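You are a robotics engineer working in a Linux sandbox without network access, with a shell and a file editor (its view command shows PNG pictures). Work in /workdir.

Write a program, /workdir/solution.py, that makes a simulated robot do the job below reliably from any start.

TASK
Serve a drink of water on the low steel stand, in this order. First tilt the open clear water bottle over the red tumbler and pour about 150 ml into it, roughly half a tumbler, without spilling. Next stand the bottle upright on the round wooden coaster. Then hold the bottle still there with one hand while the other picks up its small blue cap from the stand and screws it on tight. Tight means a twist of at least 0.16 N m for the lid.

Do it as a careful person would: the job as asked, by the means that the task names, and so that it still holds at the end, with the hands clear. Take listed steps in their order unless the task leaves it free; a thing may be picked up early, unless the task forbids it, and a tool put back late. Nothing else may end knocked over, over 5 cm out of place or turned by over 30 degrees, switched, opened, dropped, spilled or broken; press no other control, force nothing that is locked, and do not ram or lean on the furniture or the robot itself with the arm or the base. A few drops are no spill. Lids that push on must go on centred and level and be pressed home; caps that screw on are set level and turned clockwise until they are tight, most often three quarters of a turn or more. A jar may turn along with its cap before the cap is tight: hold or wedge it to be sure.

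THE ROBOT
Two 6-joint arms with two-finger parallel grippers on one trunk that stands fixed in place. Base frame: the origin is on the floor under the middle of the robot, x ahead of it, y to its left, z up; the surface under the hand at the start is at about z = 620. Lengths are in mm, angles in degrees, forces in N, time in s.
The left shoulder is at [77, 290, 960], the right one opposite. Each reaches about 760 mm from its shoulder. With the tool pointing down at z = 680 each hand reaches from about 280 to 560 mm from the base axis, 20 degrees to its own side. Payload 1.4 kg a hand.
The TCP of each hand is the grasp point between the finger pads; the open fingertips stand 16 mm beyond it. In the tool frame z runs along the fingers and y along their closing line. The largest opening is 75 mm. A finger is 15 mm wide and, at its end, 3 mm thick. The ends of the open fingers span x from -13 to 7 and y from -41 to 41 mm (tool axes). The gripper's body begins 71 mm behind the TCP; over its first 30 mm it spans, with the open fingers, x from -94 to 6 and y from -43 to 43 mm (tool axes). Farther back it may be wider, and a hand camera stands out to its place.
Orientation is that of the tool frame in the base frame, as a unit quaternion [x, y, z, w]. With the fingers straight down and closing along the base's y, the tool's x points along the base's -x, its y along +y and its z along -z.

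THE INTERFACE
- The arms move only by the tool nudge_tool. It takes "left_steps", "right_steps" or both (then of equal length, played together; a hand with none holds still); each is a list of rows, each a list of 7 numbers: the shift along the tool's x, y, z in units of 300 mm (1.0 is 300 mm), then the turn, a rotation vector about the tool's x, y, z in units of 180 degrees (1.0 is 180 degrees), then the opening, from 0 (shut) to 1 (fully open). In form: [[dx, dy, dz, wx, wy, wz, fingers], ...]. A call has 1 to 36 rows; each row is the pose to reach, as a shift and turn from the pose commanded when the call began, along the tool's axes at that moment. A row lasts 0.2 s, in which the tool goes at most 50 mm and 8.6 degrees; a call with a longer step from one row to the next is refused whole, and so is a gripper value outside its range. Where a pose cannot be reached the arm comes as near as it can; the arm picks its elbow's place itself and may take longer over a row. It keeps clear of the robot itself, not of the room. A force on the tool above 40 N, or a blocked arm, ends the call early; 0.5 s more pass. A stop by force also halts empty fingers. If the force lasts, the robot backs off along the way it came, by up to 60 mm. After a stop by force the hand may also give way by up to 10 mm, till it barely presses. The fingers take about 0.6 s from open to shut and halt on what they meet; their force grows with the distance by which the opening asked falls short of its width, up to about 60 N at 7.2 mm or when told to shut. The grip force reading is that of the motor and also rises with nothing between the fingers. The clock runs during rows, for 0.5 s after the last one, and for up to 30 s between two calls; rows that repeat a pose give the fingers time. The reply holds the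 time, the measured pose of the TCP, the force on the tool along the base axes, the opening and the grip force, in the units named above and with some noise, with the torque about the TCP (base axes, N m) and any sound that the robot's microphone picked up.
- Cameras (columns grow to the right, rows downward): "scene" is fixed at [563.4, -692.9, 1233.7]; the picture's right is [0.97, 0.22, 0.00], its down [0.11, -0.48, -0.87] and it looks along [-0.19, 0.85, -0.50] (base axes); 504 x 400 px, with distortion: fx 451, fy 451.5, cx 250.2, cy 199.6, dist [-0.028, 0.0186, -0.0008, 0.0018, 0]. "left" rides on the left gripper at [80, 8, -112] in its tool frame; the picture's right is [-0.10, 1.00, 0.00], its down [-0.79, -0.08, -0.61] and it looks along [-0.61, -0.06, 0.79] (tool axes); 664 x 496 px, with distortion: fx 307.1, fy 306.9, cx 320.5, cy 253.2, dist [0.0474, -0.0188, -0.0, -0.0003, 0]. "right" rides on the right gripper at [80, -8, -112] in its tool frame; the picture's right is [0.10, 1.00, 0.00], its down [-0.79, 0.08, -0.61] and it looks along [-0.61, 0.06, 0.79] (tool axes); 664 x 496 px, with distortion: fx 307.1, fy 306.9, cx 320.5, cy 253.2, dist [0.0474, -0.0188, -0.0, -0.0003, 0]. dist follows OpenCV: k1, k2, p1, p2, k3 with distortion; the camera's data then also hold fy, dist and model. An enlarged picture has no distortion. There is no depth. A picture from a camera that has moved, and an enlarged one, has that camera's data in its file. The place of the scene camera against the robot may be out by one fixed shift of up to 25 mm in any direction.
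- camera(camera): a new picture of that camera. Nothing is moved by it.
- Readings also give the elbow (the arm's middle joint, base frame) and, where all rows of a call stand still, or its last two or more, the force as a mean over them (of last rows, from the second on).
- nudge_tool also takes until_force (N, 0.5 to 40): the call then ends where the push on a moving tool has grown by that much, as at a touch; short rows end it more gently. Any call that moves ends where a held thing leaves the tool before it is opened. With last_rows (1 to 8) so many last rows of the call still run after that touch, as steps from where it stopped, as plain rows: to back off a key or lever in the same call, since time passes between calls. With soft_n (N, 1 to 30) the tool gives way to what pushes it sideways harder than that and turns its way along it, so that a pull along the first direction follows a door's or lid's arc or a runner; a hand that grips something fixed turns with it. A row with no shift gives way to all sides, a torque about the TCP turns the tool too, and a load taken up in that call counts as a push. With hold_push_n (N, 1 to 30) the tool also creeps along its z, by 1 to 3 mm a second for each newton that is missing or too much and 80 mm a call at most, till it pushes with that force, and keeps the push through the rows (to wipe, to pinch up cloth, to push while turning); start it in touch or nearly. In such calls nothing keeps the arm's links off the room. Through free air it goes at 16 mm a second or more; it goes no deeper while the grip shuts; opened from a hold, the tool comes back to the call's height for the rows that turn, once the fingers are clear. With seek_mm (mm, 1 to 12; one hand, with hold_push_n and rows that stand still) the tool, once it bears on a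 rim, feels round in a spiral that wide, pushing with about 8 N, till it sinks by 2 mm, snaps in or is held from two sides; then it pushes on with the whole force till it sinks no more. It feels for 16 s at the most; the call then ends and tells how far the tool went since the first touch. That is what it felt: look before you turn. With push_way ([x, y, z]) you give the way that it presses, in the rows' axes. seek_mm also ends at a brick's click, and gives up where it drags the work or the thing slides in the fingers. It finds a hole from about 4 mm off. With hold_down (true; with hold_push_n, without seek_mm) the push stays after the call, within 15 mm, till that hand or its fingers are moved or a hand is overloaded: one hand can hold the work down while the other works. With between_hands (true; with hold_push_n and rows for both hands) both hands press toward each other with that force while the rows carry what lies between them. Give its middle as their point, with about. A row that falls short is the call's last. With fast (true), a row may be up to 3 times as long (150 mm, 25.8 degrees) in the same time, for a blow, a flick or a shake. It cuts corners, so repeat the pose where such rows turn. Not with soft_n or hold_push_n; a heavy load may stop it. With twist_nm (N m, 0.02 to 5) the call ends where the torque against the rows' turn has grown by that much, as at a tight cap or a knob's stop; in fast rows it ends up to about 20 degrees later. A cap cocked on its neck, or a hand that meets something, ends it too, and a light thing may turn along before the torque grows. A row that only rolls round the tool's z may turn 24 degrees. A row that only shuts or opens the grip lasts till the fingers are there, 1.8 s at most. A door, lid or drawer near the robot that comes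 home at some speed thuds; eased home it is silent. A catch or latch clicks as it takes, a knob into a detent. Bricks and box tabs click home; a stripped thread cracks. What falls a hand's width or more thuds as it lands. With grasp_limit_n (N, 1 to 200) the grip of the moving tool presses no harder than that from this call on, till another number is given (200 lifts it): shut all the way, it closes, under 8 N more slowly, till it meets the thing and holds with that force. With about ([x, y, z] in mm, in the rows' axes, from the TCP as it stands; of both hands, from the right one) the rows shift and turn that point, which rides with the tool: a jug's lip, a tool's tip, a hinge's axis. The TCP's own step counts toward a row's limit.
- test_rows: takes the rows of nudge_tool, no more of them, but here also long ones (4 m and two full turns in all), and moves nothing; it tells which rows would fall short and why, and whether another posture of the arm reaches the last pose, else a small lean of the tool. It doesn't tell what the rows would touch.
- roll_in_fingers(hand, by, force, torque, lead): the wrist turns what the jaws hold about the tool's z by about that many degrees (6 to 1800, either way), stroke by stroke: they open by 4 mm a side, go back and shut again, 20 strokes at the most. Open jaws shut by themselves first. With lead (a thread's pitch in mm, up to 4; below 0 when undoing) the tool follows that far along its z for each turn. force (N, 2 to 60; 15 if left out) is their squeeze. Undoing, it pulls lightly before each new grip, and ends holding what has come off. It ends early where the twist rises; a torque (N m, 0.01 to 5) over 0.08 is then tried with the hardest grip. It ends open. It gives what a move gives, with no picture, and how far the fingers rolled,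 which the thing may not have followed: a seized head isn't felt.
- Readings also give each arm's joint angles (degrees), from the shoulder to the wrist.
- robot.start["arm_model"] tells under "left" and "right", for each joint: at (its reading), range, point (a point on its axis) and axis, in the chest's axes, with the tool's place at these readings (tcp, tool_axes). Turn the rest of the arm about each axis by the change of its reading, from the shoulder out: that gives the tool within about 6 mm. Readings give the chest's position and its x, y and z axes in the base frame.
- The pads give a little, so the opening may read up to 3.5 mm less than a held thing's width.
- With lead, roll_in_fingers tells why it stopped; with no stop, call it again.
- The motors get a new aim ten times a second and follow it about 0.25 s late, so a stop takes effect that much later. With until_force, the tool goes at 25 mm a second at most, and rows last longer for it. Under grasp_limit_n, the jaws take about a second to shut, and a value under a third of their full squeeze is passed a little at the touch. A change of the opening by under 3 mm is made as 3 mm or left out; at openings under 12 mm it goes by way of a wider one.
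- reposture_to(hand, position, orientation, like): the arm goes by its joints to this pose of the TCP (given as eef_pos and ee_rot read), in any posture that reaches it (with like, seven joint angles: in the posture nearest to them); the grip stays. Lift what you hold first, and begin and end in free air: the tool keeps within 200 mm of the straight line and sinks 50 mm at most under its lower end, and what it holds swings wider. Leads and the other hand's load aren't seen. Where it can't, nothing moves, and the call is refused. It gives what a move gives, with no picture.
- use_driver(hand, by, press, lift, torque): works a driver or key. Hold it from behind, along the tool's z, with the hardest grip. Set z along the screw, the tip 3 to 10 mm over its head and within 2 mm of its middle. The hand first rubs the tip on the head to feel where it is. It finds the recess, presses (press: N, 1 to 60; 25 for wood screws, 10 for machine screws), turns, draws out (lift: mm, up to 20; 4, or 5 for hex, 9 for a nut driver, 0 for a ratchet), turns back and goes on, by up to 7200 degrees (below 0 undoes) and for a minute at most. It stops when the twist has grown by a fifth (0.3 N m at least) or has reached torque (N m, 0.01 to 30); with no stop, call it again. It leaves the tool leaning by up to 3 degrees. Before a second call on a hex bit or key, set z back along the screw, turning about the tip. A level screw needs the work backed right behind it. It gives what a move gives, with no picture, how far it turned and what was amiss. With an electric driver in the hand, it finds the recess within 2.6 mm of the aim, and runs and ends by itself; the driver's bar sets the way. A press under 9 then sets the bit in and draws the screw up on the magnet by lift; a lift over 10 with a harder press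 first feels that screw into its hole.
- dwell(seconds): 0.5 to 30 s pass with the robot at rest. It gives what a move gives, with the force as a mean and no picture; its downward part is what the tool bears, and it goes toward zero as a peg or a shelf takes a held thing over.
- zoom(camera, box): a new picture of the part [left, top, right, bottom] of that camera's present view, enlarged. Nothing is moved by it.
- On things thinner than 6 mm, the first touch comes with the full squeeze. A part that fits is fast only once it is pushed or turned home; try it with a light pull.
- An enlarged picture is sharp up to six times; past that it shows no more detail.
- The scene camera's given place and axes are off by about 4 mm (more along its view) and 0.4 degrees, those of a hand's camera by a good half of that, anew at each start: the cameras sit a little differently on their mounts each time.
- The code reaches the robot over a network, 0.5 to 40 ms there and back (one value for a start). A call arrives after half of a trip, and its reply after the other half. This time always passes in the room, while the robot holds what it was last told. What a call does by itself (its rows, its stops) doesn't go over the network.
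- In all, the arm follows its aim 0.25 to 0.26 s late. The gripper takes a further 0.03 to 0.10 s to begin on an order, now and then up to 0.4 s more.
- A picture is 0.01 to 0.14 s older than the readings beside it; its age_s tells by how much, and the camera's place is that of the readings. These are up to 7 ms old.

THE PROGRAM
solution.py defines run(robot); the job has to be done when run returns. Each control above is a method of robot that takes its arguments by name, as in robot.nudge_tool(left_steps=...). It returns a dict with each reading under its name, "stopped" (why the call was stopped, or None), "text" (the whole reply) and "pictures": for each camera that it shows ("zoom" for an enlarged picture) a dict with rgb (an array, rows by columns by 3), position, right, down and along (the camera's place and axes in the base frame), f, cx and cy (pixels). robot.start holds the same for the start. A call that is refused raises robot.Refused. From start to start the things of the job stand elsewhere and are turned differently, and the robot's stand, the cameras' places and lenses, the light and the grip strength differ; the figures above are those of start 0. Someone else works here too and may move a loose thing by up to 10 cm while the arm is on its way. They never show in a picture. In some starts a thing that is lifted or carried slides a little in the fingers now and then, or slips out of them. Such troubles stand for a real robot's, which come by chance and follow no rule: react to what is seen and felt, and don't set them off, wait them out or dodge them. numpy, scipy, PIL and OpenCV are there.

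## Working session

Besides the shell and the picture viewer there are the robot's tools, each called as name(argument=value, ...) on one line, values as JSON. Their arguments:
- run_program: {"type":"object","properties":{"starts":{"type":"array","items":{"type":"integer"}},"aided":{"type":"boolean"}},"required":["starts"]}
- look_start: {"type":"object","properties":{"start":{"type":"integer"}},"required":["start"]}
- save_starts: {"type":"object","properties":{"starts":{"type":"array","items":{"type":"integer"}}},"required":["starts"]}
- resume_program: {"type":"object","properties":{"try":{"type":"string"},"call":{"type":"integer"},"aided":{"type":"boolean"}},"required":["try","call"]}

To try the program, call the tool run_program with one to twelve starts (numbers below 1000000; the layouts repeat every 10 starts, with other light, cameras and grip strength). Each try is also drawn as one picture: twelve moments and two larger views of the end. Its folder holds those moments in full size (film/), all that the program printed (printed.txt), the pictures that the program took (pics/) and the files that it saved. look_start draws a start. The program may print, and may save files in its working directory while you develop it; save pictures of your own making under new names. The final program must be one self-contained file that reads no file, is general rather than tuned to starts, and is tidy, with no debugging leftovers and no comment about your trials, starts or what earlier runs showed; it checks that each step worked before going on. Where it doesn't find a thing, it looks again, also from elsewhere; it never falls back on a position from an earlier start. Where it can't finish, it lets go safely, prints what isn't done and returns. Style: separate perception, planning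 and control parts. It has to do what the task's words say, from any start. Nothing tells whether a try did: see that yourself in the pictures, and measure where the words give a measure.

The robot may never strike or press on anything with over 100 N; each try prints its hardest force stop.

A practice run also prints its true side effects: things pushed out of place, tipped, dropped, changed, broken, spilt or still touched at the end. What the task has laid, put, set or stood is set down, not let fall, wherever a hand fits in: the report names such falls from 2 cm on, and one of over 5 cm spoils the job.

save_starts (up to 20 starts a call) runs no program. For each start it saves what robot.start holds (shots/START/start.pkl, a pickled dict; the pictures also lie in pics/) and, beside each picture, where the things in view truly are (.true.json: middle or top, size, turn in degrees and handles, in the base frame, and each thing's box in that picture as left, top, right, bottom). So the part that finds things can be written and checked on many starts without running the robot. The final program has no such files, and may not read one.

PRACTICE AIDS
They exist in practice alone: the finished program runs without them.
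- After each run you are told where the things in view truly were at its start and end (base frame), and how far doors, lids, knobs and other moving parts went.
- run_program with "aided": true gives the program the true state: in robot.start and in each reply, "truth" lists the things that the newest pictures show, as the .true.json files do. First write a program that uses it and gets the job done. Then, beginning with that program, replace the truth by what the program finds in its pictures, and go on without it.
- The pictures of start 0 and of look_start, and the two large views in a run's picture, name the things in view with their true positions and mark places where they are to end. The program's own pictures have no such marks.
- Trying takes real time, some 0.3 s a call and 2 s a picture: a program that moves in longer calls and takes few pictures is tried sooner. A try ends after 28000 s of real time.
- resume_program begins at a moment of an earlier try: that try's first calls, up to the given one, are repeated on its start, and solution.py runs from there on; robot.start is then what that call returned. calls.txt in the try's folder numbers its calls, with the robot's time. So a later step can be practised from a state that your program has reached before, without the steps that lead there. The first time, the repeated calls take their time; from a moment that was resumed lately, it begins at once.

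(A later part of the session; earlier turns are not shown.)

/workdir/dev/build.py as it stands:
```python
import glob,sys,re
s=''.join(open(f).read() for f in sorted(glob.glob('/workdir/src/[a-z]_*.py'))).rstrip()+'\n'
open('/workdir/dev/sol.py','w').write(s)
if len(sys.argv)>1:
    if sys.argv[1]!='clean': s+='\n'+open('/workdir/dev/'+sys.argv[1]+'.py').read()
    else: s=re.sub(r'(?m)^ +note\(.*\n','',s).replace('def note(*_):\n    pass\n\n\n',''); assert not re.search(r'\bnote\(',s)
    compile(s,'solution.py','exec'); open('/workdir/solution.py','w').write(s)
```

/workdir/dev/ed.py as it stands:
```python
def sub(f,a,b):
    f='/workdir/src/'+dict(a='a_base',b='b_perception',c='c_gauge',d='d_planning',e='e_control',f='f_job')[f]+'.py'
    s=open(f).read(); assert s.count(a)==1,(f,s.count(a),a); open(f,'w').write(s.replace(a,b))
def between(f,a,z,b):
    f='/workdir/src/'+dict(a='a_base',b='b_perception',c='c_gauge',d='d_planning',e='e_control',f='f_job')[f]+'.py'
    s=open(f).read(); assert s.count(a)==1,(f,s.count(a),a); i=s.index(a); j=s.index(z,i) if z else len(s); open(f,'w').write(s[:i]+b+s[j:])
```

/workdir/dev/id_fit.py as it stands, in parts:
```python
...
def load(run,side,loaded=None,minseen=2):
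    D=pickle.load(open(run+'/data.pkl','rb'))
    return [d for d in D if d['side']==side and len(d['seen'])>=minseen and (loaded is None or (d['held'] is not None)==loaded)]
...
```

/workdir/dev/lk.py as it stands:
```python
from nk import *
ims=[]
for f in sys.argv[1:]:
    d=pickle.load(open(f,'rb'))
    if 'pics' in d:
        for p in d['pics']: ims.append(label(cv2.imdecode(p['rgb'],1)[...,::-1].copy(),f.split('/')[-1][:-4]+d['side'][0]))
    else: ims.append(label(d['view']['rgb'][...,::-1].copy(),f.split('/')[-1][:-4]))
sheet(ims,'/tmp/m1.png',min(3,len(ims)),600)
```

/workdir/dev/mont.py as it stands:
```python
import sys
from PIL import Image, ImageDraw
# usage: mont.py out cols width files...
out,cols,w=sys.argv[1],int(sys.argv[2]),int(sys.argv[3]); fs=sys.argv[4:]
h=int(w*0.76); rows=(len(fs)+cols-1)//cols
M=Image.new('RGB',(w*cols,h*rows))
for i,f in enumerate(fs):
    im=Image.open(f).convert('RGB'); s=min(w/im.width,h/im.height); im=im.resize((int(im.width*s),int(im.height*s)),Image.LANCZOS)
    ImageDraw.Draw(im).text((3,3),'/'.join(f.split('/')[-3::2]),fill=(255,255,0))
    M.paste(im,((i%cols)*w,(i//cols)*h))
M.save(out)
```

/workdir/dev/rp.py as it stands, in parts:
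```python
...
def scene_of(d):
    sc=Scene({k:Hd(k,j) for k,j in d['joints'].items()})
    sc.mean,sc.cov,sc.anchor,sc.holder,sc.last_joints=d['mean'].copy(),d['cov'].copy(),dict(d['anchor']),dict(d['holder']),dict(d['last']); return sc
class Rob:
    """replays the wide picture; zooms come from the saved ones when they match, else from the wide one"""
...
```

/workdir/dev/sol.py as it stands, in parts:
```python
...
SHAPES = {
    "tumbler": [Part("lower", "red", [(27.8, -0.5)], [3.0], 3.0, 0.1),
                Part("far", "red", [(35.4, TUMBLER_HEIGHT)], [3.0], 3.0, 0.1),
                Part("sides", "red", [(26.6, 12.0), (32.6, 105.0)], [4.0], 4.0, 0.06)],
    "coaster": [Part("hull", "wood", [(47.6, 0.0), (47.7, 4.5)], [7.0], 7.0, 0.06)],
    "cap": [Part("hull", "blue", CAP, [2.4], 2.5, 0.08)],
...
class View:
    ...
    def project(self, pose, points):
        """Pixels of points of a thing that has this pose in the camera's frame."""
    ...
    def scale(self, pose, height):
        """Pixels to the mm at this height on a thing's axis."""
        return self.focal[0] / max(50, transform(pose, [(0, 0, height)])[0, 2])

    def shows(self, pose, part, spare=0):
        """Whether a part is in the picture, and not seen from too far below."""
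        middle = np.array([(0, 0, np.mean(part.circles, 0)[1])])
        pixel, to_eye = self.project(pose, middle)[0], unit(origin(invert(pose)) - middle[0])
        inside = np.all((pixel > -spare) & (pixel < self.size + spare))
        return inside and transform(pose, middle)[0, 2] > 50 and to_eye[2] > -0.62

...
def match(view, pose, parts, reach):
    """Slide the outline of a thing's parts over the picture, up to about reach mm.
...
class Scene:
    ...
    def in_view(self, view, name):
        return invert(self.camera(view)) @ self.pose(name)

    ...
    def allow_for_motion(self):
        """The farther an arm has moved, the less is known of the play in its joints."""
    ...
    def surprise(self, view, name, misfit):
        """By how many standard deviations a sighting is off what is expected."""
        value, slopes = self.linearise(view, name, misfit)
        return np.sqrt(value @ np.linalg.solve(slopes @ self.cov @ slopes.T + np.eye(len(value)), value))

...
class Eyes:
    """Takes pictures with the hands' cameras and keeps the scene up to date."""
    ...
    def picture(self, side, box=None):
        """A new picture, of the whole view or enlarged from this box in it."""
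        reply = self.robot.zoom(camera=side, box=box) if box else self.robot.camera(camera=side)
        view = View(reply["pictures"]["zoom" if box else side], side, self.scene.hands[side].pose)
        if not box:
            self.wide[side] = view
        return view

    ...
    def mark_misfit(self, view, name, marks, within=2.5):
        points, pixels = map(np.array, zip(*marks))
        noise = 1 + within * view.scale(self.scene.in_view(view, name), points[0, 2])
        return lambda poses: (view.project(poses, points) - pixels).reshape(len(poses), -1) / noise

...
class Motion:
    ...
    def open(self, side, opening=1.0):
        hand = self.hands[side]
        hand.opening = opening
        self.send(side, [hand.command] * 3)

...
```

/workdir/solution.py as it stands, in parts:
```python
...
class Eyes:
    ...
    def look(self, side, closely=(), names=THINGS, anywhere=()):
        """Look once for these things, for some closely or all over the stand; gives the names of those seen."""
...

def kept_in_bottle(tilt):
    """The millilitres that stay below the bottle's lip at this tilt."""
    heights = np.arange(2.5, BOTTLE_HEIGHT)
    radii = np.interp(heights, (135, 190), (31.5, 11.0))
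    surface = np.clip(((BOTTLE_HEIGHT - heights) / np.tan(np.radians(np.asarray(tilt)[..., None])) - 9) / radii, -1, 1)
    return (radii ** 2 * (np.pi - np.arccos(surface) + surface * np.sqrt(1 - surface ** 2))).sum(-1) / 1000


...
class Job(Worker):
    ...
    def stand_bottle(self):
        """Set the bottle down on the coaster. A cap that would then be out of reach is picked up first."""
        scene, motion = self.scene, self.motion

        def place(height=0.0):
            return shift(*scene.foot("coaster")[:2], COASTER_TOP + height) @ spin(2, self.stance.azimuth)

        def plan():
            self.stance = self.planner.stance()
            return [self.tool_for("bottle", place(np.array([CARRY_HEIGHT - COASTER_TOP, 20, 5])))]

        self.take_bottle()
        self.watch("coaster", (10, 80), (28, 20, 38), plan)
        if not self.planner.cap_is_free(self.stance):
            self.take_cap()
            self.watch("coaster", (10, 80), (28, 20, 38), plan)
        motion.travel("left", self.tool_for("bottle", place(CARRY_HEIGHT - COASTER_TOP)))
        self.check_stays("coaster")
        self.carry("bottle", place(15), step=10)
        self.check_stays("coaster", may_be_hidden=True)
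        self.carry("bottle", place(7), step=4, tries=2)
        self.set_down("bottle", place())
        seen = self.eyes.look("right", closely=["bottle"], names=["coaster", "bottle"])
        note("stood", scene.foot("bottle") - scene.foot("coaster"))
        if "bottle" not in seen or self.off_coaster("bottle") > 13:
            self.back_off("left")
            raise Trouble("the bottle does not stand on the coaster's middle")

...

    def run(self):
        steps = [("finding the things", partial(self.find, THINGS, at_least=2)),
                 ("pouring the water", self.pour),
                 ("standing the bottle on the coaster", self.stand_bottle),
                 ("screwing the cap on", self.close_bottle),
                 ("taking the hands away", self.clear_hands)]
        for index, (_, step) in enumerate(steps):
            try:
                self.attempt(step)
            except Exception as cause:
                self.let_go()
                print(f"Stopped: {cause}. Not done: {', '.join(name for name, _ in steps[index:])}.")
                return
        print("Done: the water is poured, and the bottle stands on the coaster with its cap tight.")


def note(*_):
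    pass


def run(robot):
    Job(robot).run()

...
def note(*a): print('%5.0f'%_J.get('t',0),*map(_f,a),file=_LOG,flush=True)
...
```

run_program(starts=[9,8,7], aided=true)

```text
start 9: the program ran to its end; ended at 458 s after 411 calls; force stops 0; side effects: none; picture: runs/041_start9/film.png
truly, at the start (base frame, mm): water bottle middle [564.0, 117.0, 726.0], turned -1.0 degrees; tumbler middle [650.0, 216.0, 678.0], turned -44.0 degrees; coaster middle [442.0, -10.0, 622.0], turned 31.0 degrees
truly, at the end (base frame, mm): water bottle middle [440.0, -6.0, 731.0], turned -45.0 degrees; tumbler middle [650.0, 216.0, 678.0], turned -44.0 degrees; coaster middle [444.0, -7.0, 622.0], turned 32.0 degrees; lid middle [440.0, -6.0, 835.0], turned 174.0 degrees
The tumbler holds about 145 ml.
Done: the water is poured, and the bottle stands on the coaster with its cap tight.

start 8: the program ran to its end; ended at 159 s after 179 calls; force stops 0; side effects: none; picture: runs/041_start8/film.png
truly, at the start (base frame, mm): water bottle middle [393.0, 237.0, 726.0], turned -14.0 degrees; tumbler middle [430.0, 133.0, 678.0], turned -18.0 degrees; coaster middle [383.0, -23.0, 622.0], turned 170.0 degrees; lid middle [443.0, -170.0, 626.0], turned 0.0 degrees
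truly, at the end (base frame, mm): water bottle middle [391.0, 239.0, 726.0], turned -14.0 degrees; tumbler middle [430.0, 133.0, 678.0], turned -18.0 degrees; coaster middle [383.0, -23.0, 622.0], turned 170.0 degrees; lid middle [443.0, -170.0, 626.0], turned 0.0 degrees
The tumbler holds about 145 ml.
Trying again: practice.
Trying again: practice.
Trying again: practice.
Trying again: practice.
Stopped: practice. Not done: standing the bottle on the coaster, screwing the cap on, taking the hands away.

start 7: the program ran to its end; ended at 208 s after 248 calls; force stops 0; side effects: none; picture: runs/041_start7/film.png
truly, at the start (base frame, mm): water bottle middle [554.0, 206.0, 726.0], turned -1.0 degrees; tumbler middle [731.0, 185.0, 678.0], turned 133.0 degrees; coaster middle [606.0, 47.0, 622.0], turned 55.0 degrees
truly, at the end (base frame, mm): water bottle middle [607.0, 50.0, 731.0], turned -52.0 degrees; tumbler middle [731.0, 185.0, 678.0], turned 133.0 degrees; coaster middle [606.0, 48.0, 622.0], turned 55.0 degrees; lid middle [552.0, -81.0, 626.0], turned 1.0 degrees
The tumbler holds about 152 ml.
Trying again: the bottle does not stand on the coaster's middle.
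Trying again: practice.
Trying again: practice.
Trying again: practice.
Trying again: practice.
Stopped: practice. Not done: screwing the cap on, taking the hands away.
```

```bash
cd /workdir; grep -h "FINAL" runs/041_*/log.txt; grep -B12 -A22 "does not stand" runs/041_start7/log.txt | cut -c1-150; awk '/ tight /{f=1} f' runs/041_start9/log.txt | grep "pull\|neck \[\|stroke\|tight" | cut -c1-90 | head -40
```

```text
  106 FINAL 152.00 155.00 1.07
  128 FINAL 145.00 153.00 3.07
  108 FINAL 145.00 149.00 2.08
   97   look#131 l bot[-1  3  5]83/83 miss: [-0.6  0.   0.9] [0. 0.] 
   97 pour 82.20 82.60 152.00 12.26
  106 FINAL 152.00 155.00 1.07
  106 plan set the bottle down [12 0] 
  106 plan watch the coaster [73] 
  110   look#138 r coa[2 3 0] tum[ 4  4 -1] cap[2 3 0] miss:bot [ 1.8 -2.4 -0.7] [0.2 0.1] 
  114   look#140 l bot[3 4 1]1/0 miss:coa [-0.6  0.   1. ] [0. 0.] 
  114   look#142 r coa[2 4 0] miss:bot [ 1.8 -2.4 -0.7] [0.2 0.1] 
  118   look#146 l bot[2 3 3]1/1 miss:coa [-0.6  0.1  1. ] [0. 0.] 
  118   look#148 r coa[2 4 0] miss:bot [ 1.8 -2.4 -0.6] [0.2 0. ] 
  125   look#155 r coa[2 4 0] miss:bot [ 1.8 -2.4 -0.6] [0.2 0. ] BAD
  125 stood [ 0.1 -0.6  4.5]
  130 TROUBLE the bottle does not stand on the coaster's middle
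  131 plan grasp the bottle [13 0] 
  134   look#163 l coa[1 3 0] tum[ 1  3 -1] bot[1 3 0] cap[2 2 0] miss: [-0.7  0.1  0.9] [-0.1  0.2] 
  137   look#168 l tum[ 2  3 -1] bot[1 4 0] cap[2 4 0] miss:coa [-0.7  0.2  0.9] [-0.   0.1] 
  140   look#173 l tum[ 2  3 -1] bot[0 3 0] cap[1 5 0] miss:coa [-0.7  0.2  0.9] [0.  0.2] 
  143   look#179 l bot[1 4 0] cap[1 5 0] miss:coa,tum [-0.7  0.2  0.9] [0. 0.] 
  145   look#183 l bot[0 2 0] cap[1 4 0] miss:coa,tum [-0.7  0.2  0.9] [0.1 0.1] 
  148 shut left 60.00
  148   look#186 l bot[ 1  1 -1]0/1 miss: [-0.7  0.2  0.9] [0.1 0.1] 
  151   look#190 l bot[4 3 3]0/0 miss: [-0.7  0.2  0.9] [0.1 0.1] 
  153   look#192 l bot[2 0 2]1/0 miss: [-0.7  0.2  0.9] [0.1 0. ] 
  153 plan set the bottle down [12 0] 
  153 plan watch the coaster [76] 
  156   look#195 r coa[2 4 0] tum[ 4  4 -1] cap[2 3 0] miss:bot [ 1.7 -2.4 -0.6] [ 0.2 -0.1] 
  157   look#197 l bot[4 3 1]1/1 miss:coa [-0.7  0.2  0.9] [0. 0.] 
  157   look#199 r coa[2 4 0] miss:bot [ 1.7 -2.4 -0.6] [ 0.1 -0.1] 
  161   look#203 l bot[3 2 2]1/1 miss:coa [-0.7  0.2  0.9] [0. 0.] 
  161   look#205 r coa[2 4 0] miss:bot [ 1.7 -2.4 -0.6] [ 0.1 -0.1] 
  167 MOVED bottle [ 1. -1. -1.] tilt 0
  167   look#213 r coa[0 3 0] bot[0 3 0] miss: [ 1.8 -2.4 -0.6] [ 0.1 -0.1] 
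  167 stood [1.5 1.1 4.9]
  167   look#214 l bot[1 3 0] miss: [-0.7  0.2  0.9] [ 0. -0.] 
  171 shut left 60.00
  257 tight [0.19 0.30 0.65]
  262 pull [-1.5 -2.2  1.3]
  276 pull [-0.7 -1.2  1.2]
  290 pull [-0.5 -0.3  0.8]
  306 pull [-1.2 -1.   0.9]
  321 pull [-0.6 -2.   1.1]
  338 pull [-1.  -0.3 15.8]
  340 pull [-1.3 -0.6 14.5]
  359 neck [ 0.5 -0.  -4.9] 0.67
  365 stroke [0.08 0.06 0.12 0.05 0.06] [-0.7 -0.1 -0.7]
  365 neck [ 0.  -0.1 -5.3] 0.23
  381 stroke [0.10 0.00 0.08 0.06 0.10] [ 0.8 -0.4 -0.6]
  381 neck [-0.   0.  -5.9] 1.01
  396 stroke [0.04 0.10 0.06 0.09 0.13] [-0.3 -0.7 -0.8]
  396 neck [-0.  -0.1 -6.6] 0.76
  410 stroke [0.09 0.09 0.09 0.13 0.12] [-1.4  0.8 -1. ]
  410 neck [ 0.   0.  -7.1] 0.67
  424 stroke [0.05 0.10 0.10 0.11 0.12] [-1.2  0.6 -0.7]
  424 neck [-0.  -0.1 -7.6] 0.69
  436 tight [0.20 0.31 0.72]
  436 neck [ 0.  0. -8.] 0.59
```

```bash
cd /workdir/dev; python3 lk.py ../runs/041_start7/look_155.pkl ../runs/041_start7/look_213.pkl; cat rp.py | head -40; grep -c "r .*miss:.*bot" ../runs/03[789]_*/log.txt ../runs/04*/log.txt | awk -F: '{printf "%s ",$2}'; echo; for d in ../runs/03[789]_* ../runs/04*; do grep -B1 " stood " $d/log.txt | grep -c "miss:.*bot"; done | tr '\n' ' '
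```

```text
from nk import *
class Hd:
    def __init__(s,side,j): s.arm=Arm(side); s.joints=j; s.pose=s.arm.forward(j); s.width=75
def scene_of(d):
    sc=Scene({k:Hd(k,j) for k,j in d['joints'].items()})
    sc.mean,sc.cov,sc.anchor,sc.holder,sc.last_joints=d['mean'].copy(),d['cov'].copy(),dict(d['anchor']),dict(d['holder']),dict(d['last']); return sc
class Rob:
    """replays the wide picture; zooms come from the saved ones when they match, else from the wide one"""
    def __init__(s,d): s.p=[dict(p,rgb=cv2.imdecode(p['rgb'],1)) for p in d['pics']]; s.used=[]
    def camera(s,camera): s.used.append(s.p[0]); return dict(pictures={camera:s.p[0]})
    def zoom(s,camera,box):
        w=s.p[0]; c=np.array([(box[0]+box[2])/2-w['cx'],(box[1]+box[3])/2-w['cy']])/w['f']; f=w['f']*664/(box[2]-box[0])
        best=None
        for p in s.p[1:]:
            c2=np.array([332-p['cx'],248-p['cy']])/p['f']
            e=length(c-c2)*p['f']/200+abs(np.log(f/p['f']))*2
            if e<0.8 and (best is None or e<best[0]): best=(e,p)
        if best: p=best[1]
        else:
            K=np.array([[w['f'],0,w['cx']-.5],[0,w.get('fy',w['f']),w['cy']-.5],[0,0,1]]); cx,cy=332-c[0]*f,248-c[1]*f
            mx,my=cv2.initUndistortRectifyMap(K,np.array(w['dist']),None,np.array([[f,0,cx-.5],[0,f,cy-.5],[0,0,1]]),(664,496),cv2.CV_32FC1)
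            p={k:w[k] for k in('position','right','down','along')}; p.update(rgb=cv2.remap(w['rgb'],mx,my,cv2.INTER_CUBIC),f=f,cx=cx,cy=cy)
        s.used.append(p); return dict(pictures=dict(zoom=p))
_H={'bottle':106.5,'tumbler':57.5,'coaster':2.2,'cap':6.3}
def replay(f):
    d=pickle.load(open(f,'rb')); sc=scene_of(d); rob=Rob(d); ey=Eyes(rob,sc); seen=ey.look(d['side'],*d['a'],**d['k'])
    err={n:transform(sc.pose(n),[(0,0,_H[n])])[0]-d['truth'][n]['centre'] for n in seen if n in d['truth']}
    return d,sc,rob,seen,err
if __name__=='__main__':
    ims=[]
    for f in sys.argv[1:]:
        d,sc,rob,seen,err=replay(f); print(f,err,{n:np.sqrt(np.diag(sc.cov)[sc.slot[n]]) for n in seen})
        for p in rob.used: ims.append(label(draw(sc,View(p,d['side'],sc.hands[d['side']].pose),seen),f.split('/')[-1][:-4]))
    sheet(ims,'/tmp/m1.png',min(3,len(ims)),600)
10 4 15 5 2 5 22 1 33 16 0 4 4 5 2 5 6 3 21 7 8 4 0 1 3 10 6 3 
0 0 0 0 0 0 0 0 0 0 0 0 0 0 0 0 0 0 0 0 0 0 0 0 0 1 0 0 
```

View /tmp/m1.png

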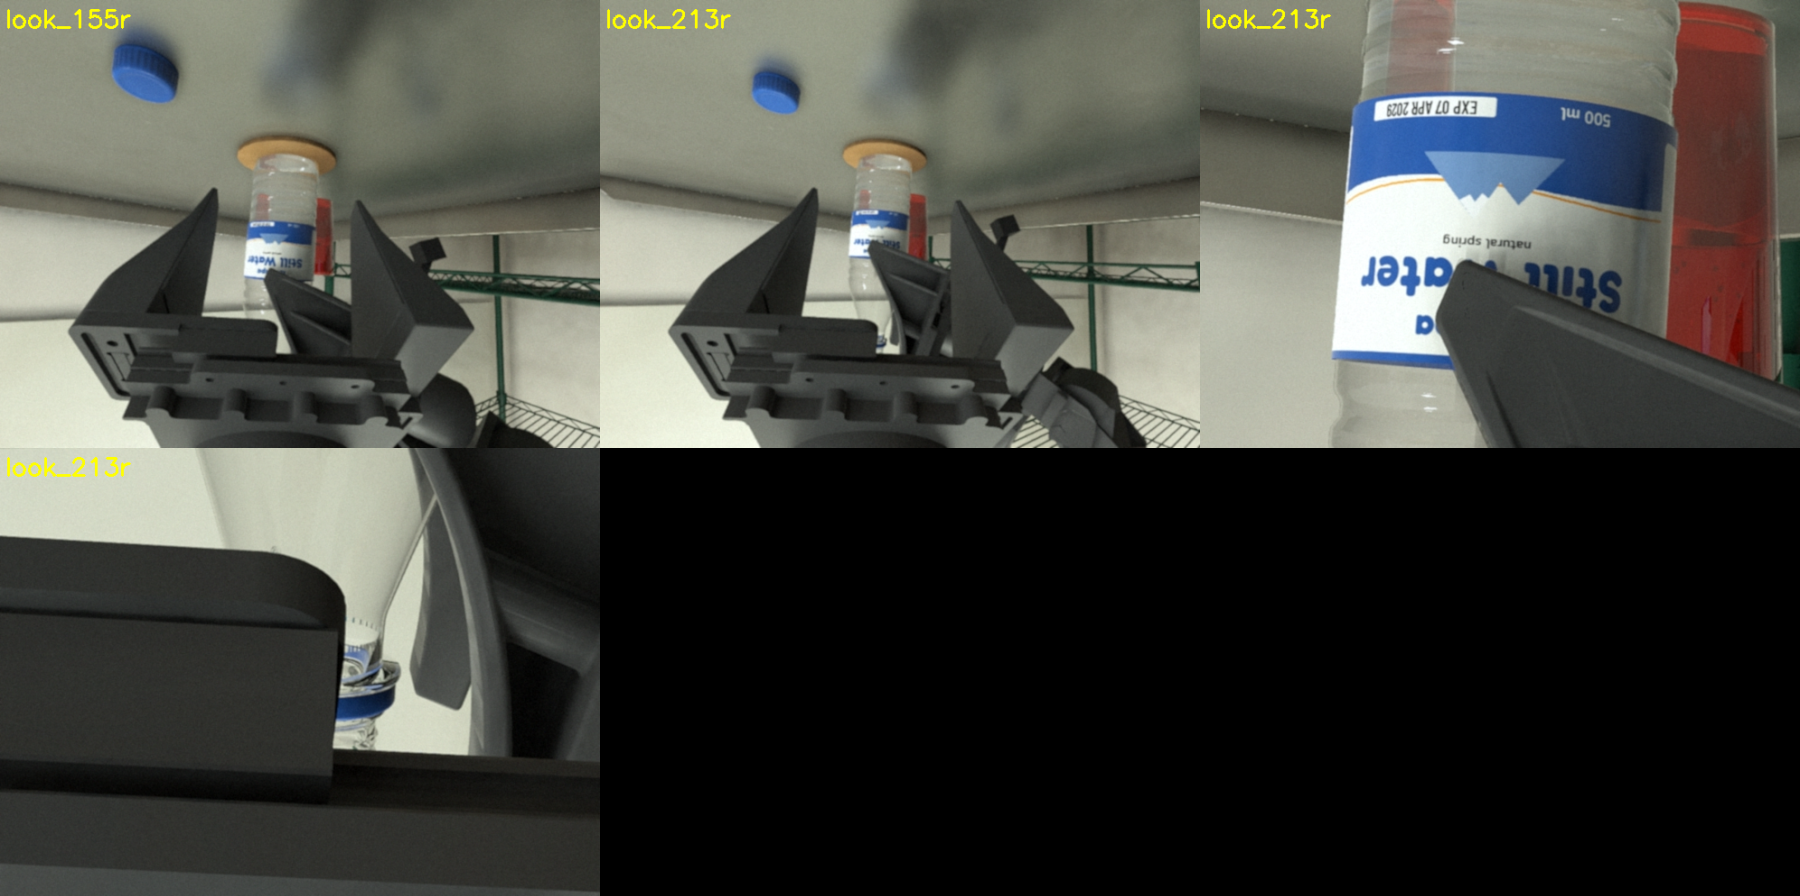

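```bash
cd /workdir/dev; python3 build.py; python3 - <<'E'
from rp import *
for n in (142,148,155,205,213):
    d=pickle.load(open('../runs/041_start7/look_%d.pkl'%n,'rb')); sc=scene_of(d); ey=Eyes(Rob(d),sc); sc.allow_for_motion(); v=ey.picture('right')
    pose=sc.in_view(v,'bottle'); parts=[p for p in SHAPES['bottle'] if v.shows(pose,p)]
    s,m=match(v,pose,parts,40); print(n,[p.kind for p in parts],round(s,2),[(int(a[2]),np.rint(b-v.project(pose,[a])[0])) for a,b in m],sc.surprise(v,'bottle',ey.mark_misfit(v,'bottle',m)).round(1), [round(match(v,pose,[p],40)[0],2) for p in parts],[round(match(v,pose,[p],6)[0],2) for p in parts], v.scale(pose,80).round(2))
E
```

```text
142 ['ring', 'lower', 'upper'] 0.39 [(62, array([ 2., -1.])), (111, array([  7., -19.]))] 4.0 [0.0, 0.83, 0.76] [0.0, 0.83, 0.0] 1.19
148 ['ring', 'lower', 'upper'] 0.44 [(62, array([ 0., -1.])), (111, array([  7., -19.]))] 4.2 [0.0, 0.81, 0.76] [0.0, 0.81, 0.39] 1.17
155 ['ring', 'lower', 'upper'] 0.49 [(62, array([-1.,  1.])), (111, array([  8., -15.]))] 4.1 [0.0, 0.93, 0.83] [0.0, 0.93, 0.4] 1.16
205 ['ring', 'lower', 'upper'] 0.46 [(62, array([1., 0.])), (111, array([ 10., -16.]))] 4.5 [0.0, 0.91, 0.78] [0.0, 0.91, 0.35] 0.99
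213 ['ring', 'lower', 'upper'] 0.52 [(199, array([-1.,  4.])), (62, array([0., 2.])), (111, array([2., 3.]))] 1.4 [0.28, 0.9, 0.81] [0.28, 0.9, 0.38] 0.98
```

```bash
cd /workdir/dev; python3 - <<'E'
from ed import *
sub('f','''        seen = self.eyes.look("right", closely=["bottle"], names=["coaster", "bottle"])
        note("stood"''','''        seen = self.eyes.look("left", names=["bottle"])
        seen |= self.eyes.look("right", closely=["bottle"], names=["coaster", "bottle"])
        note("stood"''')
sub('f','''    def run(self):
        steps''','''    def run(self):
        """Take the steps in turn. Whatever stops one of them, the hands let go safely."""
        steps''')
sub('c','''def kept_in_bottle(tilt):''','''def kept_in_bottle(tilt):''')
E
python3 build.py clean; cp ../solution.py ../final_v1.py; awk 'length>120' ../solution.py | wc -l; grep -n "open(\|pickle\|note\|print(" ../solution.py | grep -v "motion.open\|def open"
```

```text
0
1453:        print(f"The tumbler holds about {gauge.amount:.0f} ml.")
1676:                print(f"Trying again: {setback}.")
1706:                print(f"Stopped: {cause}. Not done: {', '.join(name for name, _ in steps[index:])}.")
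1708:        print("Done: the water is poured, and the bottle stands on the coaster with its cap tight.")
```

run_program(starts=[140,251,362,473,584,695,706,817,928,1039])

```text
start 140: the program ran to its end; ended at 332 s after 363 calls; force stops 0; side effects: none; picture: runs/042_start140/film.png
truly, at the start (base frame, mm): water bottle middle [407.0, 92.0, 726.0], turned -17.0 degrees; tumbler middle [622.0, 100.0, 678.0], turned -149.0 degrees; coaster middle [440.0, -56.0, 622.0], turned -19.0 degrees; lid middle [500.0, -220.0, 626.0], turned 0.0 degrees
truly, at the end (base frame, mm): water bottle middle [440.0, -52.0, 731.0], turned -44.0 degrees; tumbler middle [622.0, 100.0, 678.0], turned -149.0 degrees; coaster middle [440.0, -54.0, 622.0], turned -19.0 degrees; lid middle [440.0, -52.0, 835.0], turned 154.0 degrees
Trying again: the left arm was stopped: stopped in row 4 (left hand): the held thing left the tool; the commanded pose is now the measured one.
Trying again: the left arm was stopped: stopped in row 4 (left hand): the held thing left the tool; the commanded pose is now the measured one.
The tumbler holds about 145 ml.
Done: the water is poured, and the bottle stands on the coaster with its cap tight.

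start 251: the program ran to its end; ended at 283 s after 300 calls; force stops 0; side effects: none; picture: runs/042_start251/film.png
truly, at the start (base frame, mm): water bottle middle [665.0, 140.0, 726.0], turned 143.0 degrees; tumbler middle [604.0, 41.0, 678.0], turned -93.0 degrees; coaster middle [453.0, -114.0, 622.0], turned 15.0 degrees
truly, at the end (base frame, mm): water bottle middle [450.0, -111.0, 731.0], turned 96.0 degrees; tumbler middle [604.0, 41.0, 678.0], turned -93.0 degrees; coaster middle [452.0, -115.0, 622.0], turned 15.0 degrees; lid middle [450.0, -111.0, 835.0], turned 121.0 degrees
The tumbler holds about 151 ml.
Done: the water is poured, and the bottle stands on the coaster with its cap tight.

start 362: the program ran to its end; ended at 265 s after 270 calls; force stops 0; side effects: none; picture: runs/042_start362/film.png
truly, at the start (base frame, mm): water bottle middle [607.0, 301.0, 726.0], turned -9.0 degrees; tumbler middle [671.0, 116.0, 678.0], turned -64.0 degrees; coaster middle [502.0, 140.0, 622.0], turned 167.0 degrees
truly, at the end (base frame, mm): water bottle middle [499.0, 143.0, 731.0], turned -73.0 degrees; tumbler middle [671.0, 116.0, 678.0], turned -64.0 degrees; coaster middle [502.0, 141.0, 622.0], turned 167.0 degrees; lid middle [499.0, 143.0, 835.0], turned 133.0 degrees
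The tumbler holds about 151 ml.
Done: the water is poured, and the bottle stands on the coaster with its cap tight.

start 473: the program ran to its end; ended at 286 s after 284 calls; force stops 0; side effects: none; picture: runs/042_start473/film.png
truly, at the start (base frame, mm): water bottle middle [516.0, 154.0, 726.0], turned 179.0 degrees; tumbler middle [701.0, 43.0, 678.0], turned 167.0 degrees; coaster middle [422.0, -67.0, 622.0], turned -86.0 degrees; lid middle [609.0, -120.0, 626.0], turned 0.0 degrees
truly, at the end (base frame, mm): water bottle middle [423.0, -63.0, 731.0], turned 135.0 degrees; tumbler middle [702.0, 43.0, 678.0], turned 167.0 degrees; coaster middle [422.0, -64.0, 622.0], turned -86.0 degrees; lid middle [423.0, -63.0, 835.0], turned -176.0 degrees
The tumbler holds about 151 ml.
Done: the water is poured, and the bottle stands on the coaster with its cap tight.

start 584: the program ran to its end; ended at 282 s after 285 calls; force stops 0; side effects: none; picture: runs/042_start584/film.png
truly, at the start (base frame, mm): water bottle middle [623.0, 301.0, 726.0], turned -1.0 degrees; tumbler middle [610.0, 56.0, 678.0], turned 94.0 degrees; coaster middle [531.0, -70.0, 622.0], turned 23.0 degrees; lid middle [594.0, -170.0, 626.0], turned 0.0 degrees
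truly, at the end (base frame, mm): water bottle middle [531.0, -65.0, 731.0], turned -68.0 degrees; tumbler middle [610.0, 56.0, 678.0], turned 94.0 degrees; coaster middle [531.0, -68.0, 622.0], turned 23.0 degrees; lid middle [531.0, -65.0, 835.0], turned 175.0 degrees
The tumbler holds about 145 ml.
Done: the water is poured, and the bottle stands on the coaster with its cap tight.

start 695: the program ran to its end; ended at 271 s after 286 calls; force stops 0; side effects: none; picture: runs/042_start695/film.png
truly, at the start (base frame, mm): water bottle middle [489.0, 311.0, 726.0], turned -123.0 degrees; tumbler middle [747.0, 146.0, 678.0], turned 66.0 degrees; coaster middle [490.0, 110.0, 622.0], turned -76.0 degrees
truly, at the end (base frame, mm): water bottle middle [492.0, 111.0, 731.0], turned 95.0 degrees; tumbler middle [747.0, 146.0, 678.0], turned 66.0 degrees; coaster middle [490.0, 111.0, 622.0], turned -77.0 degrees; lid middle [492.0, 111.0, 835.0], turned 142.0 degrees
The tumbler holds about 148 ml.
Done: the water is poured, and the bottle stands on the coaster with its cap tight.

start 706: the program ran to its end; ended at 269 s after 274 calls; force stops 0; side effects: none; picture: runs/042_start706/film.png
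truly, at the start (base frame, mm): water bottle middle [681.0, 161.0, 726.0], turned -70.0 degrees; tumbler middle [656.0, 59.0, 678.0], turned -169.0 degrees; coaster middle [557.0, -75.0, 622.0], turned -157.0 degrees
truly, at the end (base frame, mm): water bottle middle [560.0, -67.0, 731.0], turned -101.0 degrees; tumbler middle [656.0, 59.0, 678.0], turned -169.0 degrees; coaster middle [557.0, -72.0, 622.0], turned -156.0 degrees; lid middle [560.0, -67.0, 835.0], turned 164.0 degrees
The tumbler holds about 147 ml.
Done: the water is poured, and the bottle stands on the coaster with its cap tight.

start 817: the program ran to its end; ended at 293 s after 305 calls; force stops 0; side effects: none; picture: runs/042_start817/film.png
truly, at the start (base frame, mm): water bottle middle [554.0, 206.0, 726.0], turned -1.0 degrees; tumbler middle [731.0, 185.0, 678.0], turned 133.0 degrees; coaster middle [606.0, 47.0, 622.0], turned 55.0 degrees; lid middle [550.0, -82.0, 626.0], turned 0.0 degrees
truly, at the end (base frame, mm): water bottle middle [607.0, 51.0, 731.0], turned -41.0 degrees; tumbler middle [731.0, 185.0, 678.0], turned 133.0 degrees; coaster middle [606.0, 48.0, 622.0], turned 55.0 degrees; lid middle [607.0, 51.0, 835.0], turned 112.0 degrees
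The tumbler holds about 148 ml.
Done: the water is poured, and the bottle stands on the coaster with its cap tight.

start 928: the program ran to its end; ended at 281 s after 292 calls; force stops 0; side effects: none; picture: runs/042_start928/film.png
truly, at the start (base frame, mm): water bottle middle [393.0, 237.0, 726.0], turned -14.0 degrees; tumbler middle [430.0, 133.0, 678.0], turned -18.0 degrees; coaster middle [383.0, -23.0, 622.0], turned 170.0 degrees; lid middle [443.0, -170.0, 626.0], turned 0.0 degrees
truly, at the end (base frame, mm): water bottle middle [383.0, -22.0, 731.0], turned -140.0 degrees; tumbler middle [430.0, 133.0, 678.0], turned -18.0 degrees; coaster middle [382.0, -22.0, 622.0], turned 169.0 degrees; lid middle [383.0, -22.0, 835.0], turned 158.0 degrees
The tumbler holds about 145 ml.
Done: the water is poured, and the bottle stands on the coaster with its cap tight.

start 1039: the program ran to its end; ended at 290 s after 284 calls; force stops 0; side effects: none; picture: runs/042_start1039/film.png
truly, at the start (base frame, mm): water bottle middle [564.0, 117.0, 726.0], turned -1.0 degrees; tumbler middle [650.0, 216.0, 678.0], turned -44.0 degrees; coaster middle [442.0, -10.0, 622.0], turned 31.0 degrees; lid middle [550.0, -105.0, 626.0], turned 0.0 degrees
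truly, at the end (base frame, mm): water bottle middle [444.0, -7.0, 731.0], turned -44.0 degrees; tumbler middle [650.0, 216.0, 678.0], turned -44.0 degrees; coaster middle [443.0, -9.0, 622.0], turned 31.0 degrees; lid middle [444.0, -7.0, 835.0], turned 174.0 degrees
The tumbler holds about 147 ml.
Done: the water is poured, and the bottle stands on the coaster with its cap tight.
```

```bash
cd /workdir; sed -n 20,125p runs/042_start140/calls.txt | awk '{printf "%s:%s:%s ",$1,$2,substr($4,1,4)}' | fold -w 200; echo; ls runs/042_start140/pics/*.png | xargs -n1 basename | sed 's/.png//' | head -90 | tr '\n' ' '; cat runs/042_start140/pics/$(ls runs/042_start140/pics | grep zoom.json | sed -n 60p)
```

```text
20:17.6:nudg 21:18.3:nudg 22:18.3:came 23:18.4:zoom 24:18.4:zoom 25:19.9:nudg 26:19.9:came 27:20.0:zoom 28:20.0:zoom 29:21.2:nudg 30:23.1:nudg 31:23.1:came 32:23.9:nudg 33:24.6:nudg 34:25.7:nudg 35:25
.7:came 36:27.3:nudg 37:28.0:repo 38:28.7:nudg 39:30.2:nudg 40:32.6:nudg 41:33.3:nudg 42:33.3:came 43:34.5:nudg 44:38.0:nudg 45:38.0:came 46:38.2:zoom 47:38.3:zoom 48:40.1:nudg 49:40.8:nudg 50:40.8:ca
me 51:41.0:zoom 52:41.0:zoom 53:42.4:nudg 54:42.4:came 55:42.6:zoom 56:42.6:zoom 57:44.1:nudg 58:44.9:nudg 59:44.9:came 60:45.0:zoom 61:45.1:zoom 62:46.5:nudg 63:46.5:came 64:46.7:zoom 65:46.7:zoom 66
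:48.0:nudg 67:50.3:nudg 68:50.3:came 69:51.1:nudg 70:51.8:nudg 71:53.4:nudg 72:53.4:came 73:56.4:nudg 74:56.4:came 75:56.5:zoom 76:58.0:nudg 77:58.0:came 78:58.1:came 79:58.1:zoom 80:59.7:nudg 81:59.7
:came 82:59.8:came 83:59.8:zoom 84:61.4:nudg 85:61.4:came 86:61.5:came 87:61.5:zoom 88:63.4:nudg 89:64.1:repo 90:64.8:nudg 91:66.5:nudg 92:68.9:nudg 93:71.4:nudg 94:71.4:came 95:71.7:zoom 96:75.5:nudg
 97:75.5:came 98:76.8:nudg 99:78.9:nudg 100:78.9:came 101:79.0:zoom 102:79.1:zoom 103:80.8:nudg 104:81.6:nudg 105:81.6:came 106:81.6:zoom 107:81.7:zoom 108:83.0:nudg 109:83.0:came 110:83.1:zoom 111:83
.1:zoom 112:84.5:nudg 113:84.5:came 114:84.6:zoom 115:84.6:zoom 116:86.0:nudg 117:86.7:nudg 118:86.7:came 119:86.8:zoom 120:86.8:zoom 121:88.0:nudg 122:88.8:nudg 123:89.5:nudg 124:91.4:nudg 125:91.4:c
ame 
000_left 000_right 000_scene 002_right 003_zoom 006_left 009_left 010_zoom 011_zoom 014_left 015_zoom 016_zoom 018_left 019_zoom 020_zoom 024_left 025_zoom 026_zoom 029_left 030_zoom 031_zoom 034_left 039_left 047_right 051_left 052_zoom 053_zoom 056_left 057_zoom 058_zoom 060_left 061_zoom 062_zoom 066_left 067_zoom 068_zoom 070_left 071_zoom 072_zoom 076_left 080_left 083_right 084_zoom 086_left 087_right 088_zoom 090_left 091_right 092_zoom 095_left 096_right 097_zoom 105_right 106_zoom 109_left 113_left 114_zoom 115_zoom 118_left 119_zoom 120_zoom 123_left 124_zoom 125_zoom 127_left 128_zoom 129_zoom 132_left 133_zoom 134_zoom 140_left 145_left 147_left 149_right 150_zoom 153_left 154_right 155_zoom 156_zoom 157_zoom 159_left 160_right 161_zoom 162_zoom 163_zoom 166_left 167_right 168_zoom 169_zoom 170_zoom {"position": [448.4, -230.0, 801.6], "right": [-0.8977, 0.4352, -0.0695], "down": [-0.0163, 0.1249, 0.992], "along": [0.4404, 0.8917, -0.105], "f": 1363.5, "cx": 364.9,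 "cy": 569.5, "age_s": 0.127}
```

View /workdir/runs/042_start140/film.png

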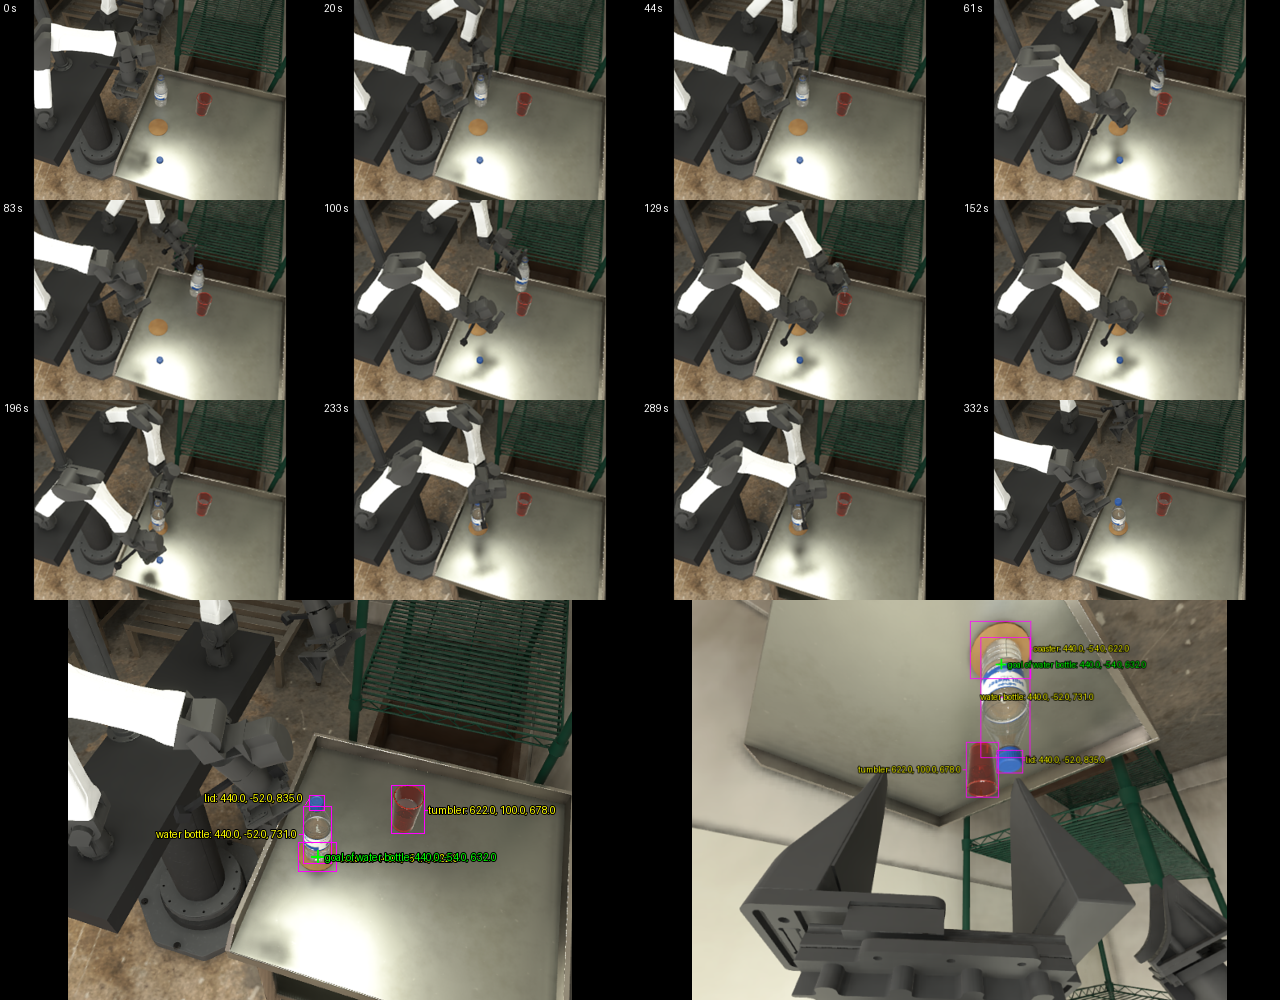

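```bash
cd /workdir/dev; P=../runs/042_start140/pics; python3 mont.py /tmp/m1.png 4 450 $P/034_left.png $P/039_left.png $P/076_left.png $P/080_left.png $P/086_left.png $P/090_left.png $P/095_left.png $P/096_right.png $P/105_right.png $P/140_left.png $P/147_left.png $P/159_left.png
```

```text
(no output)
```

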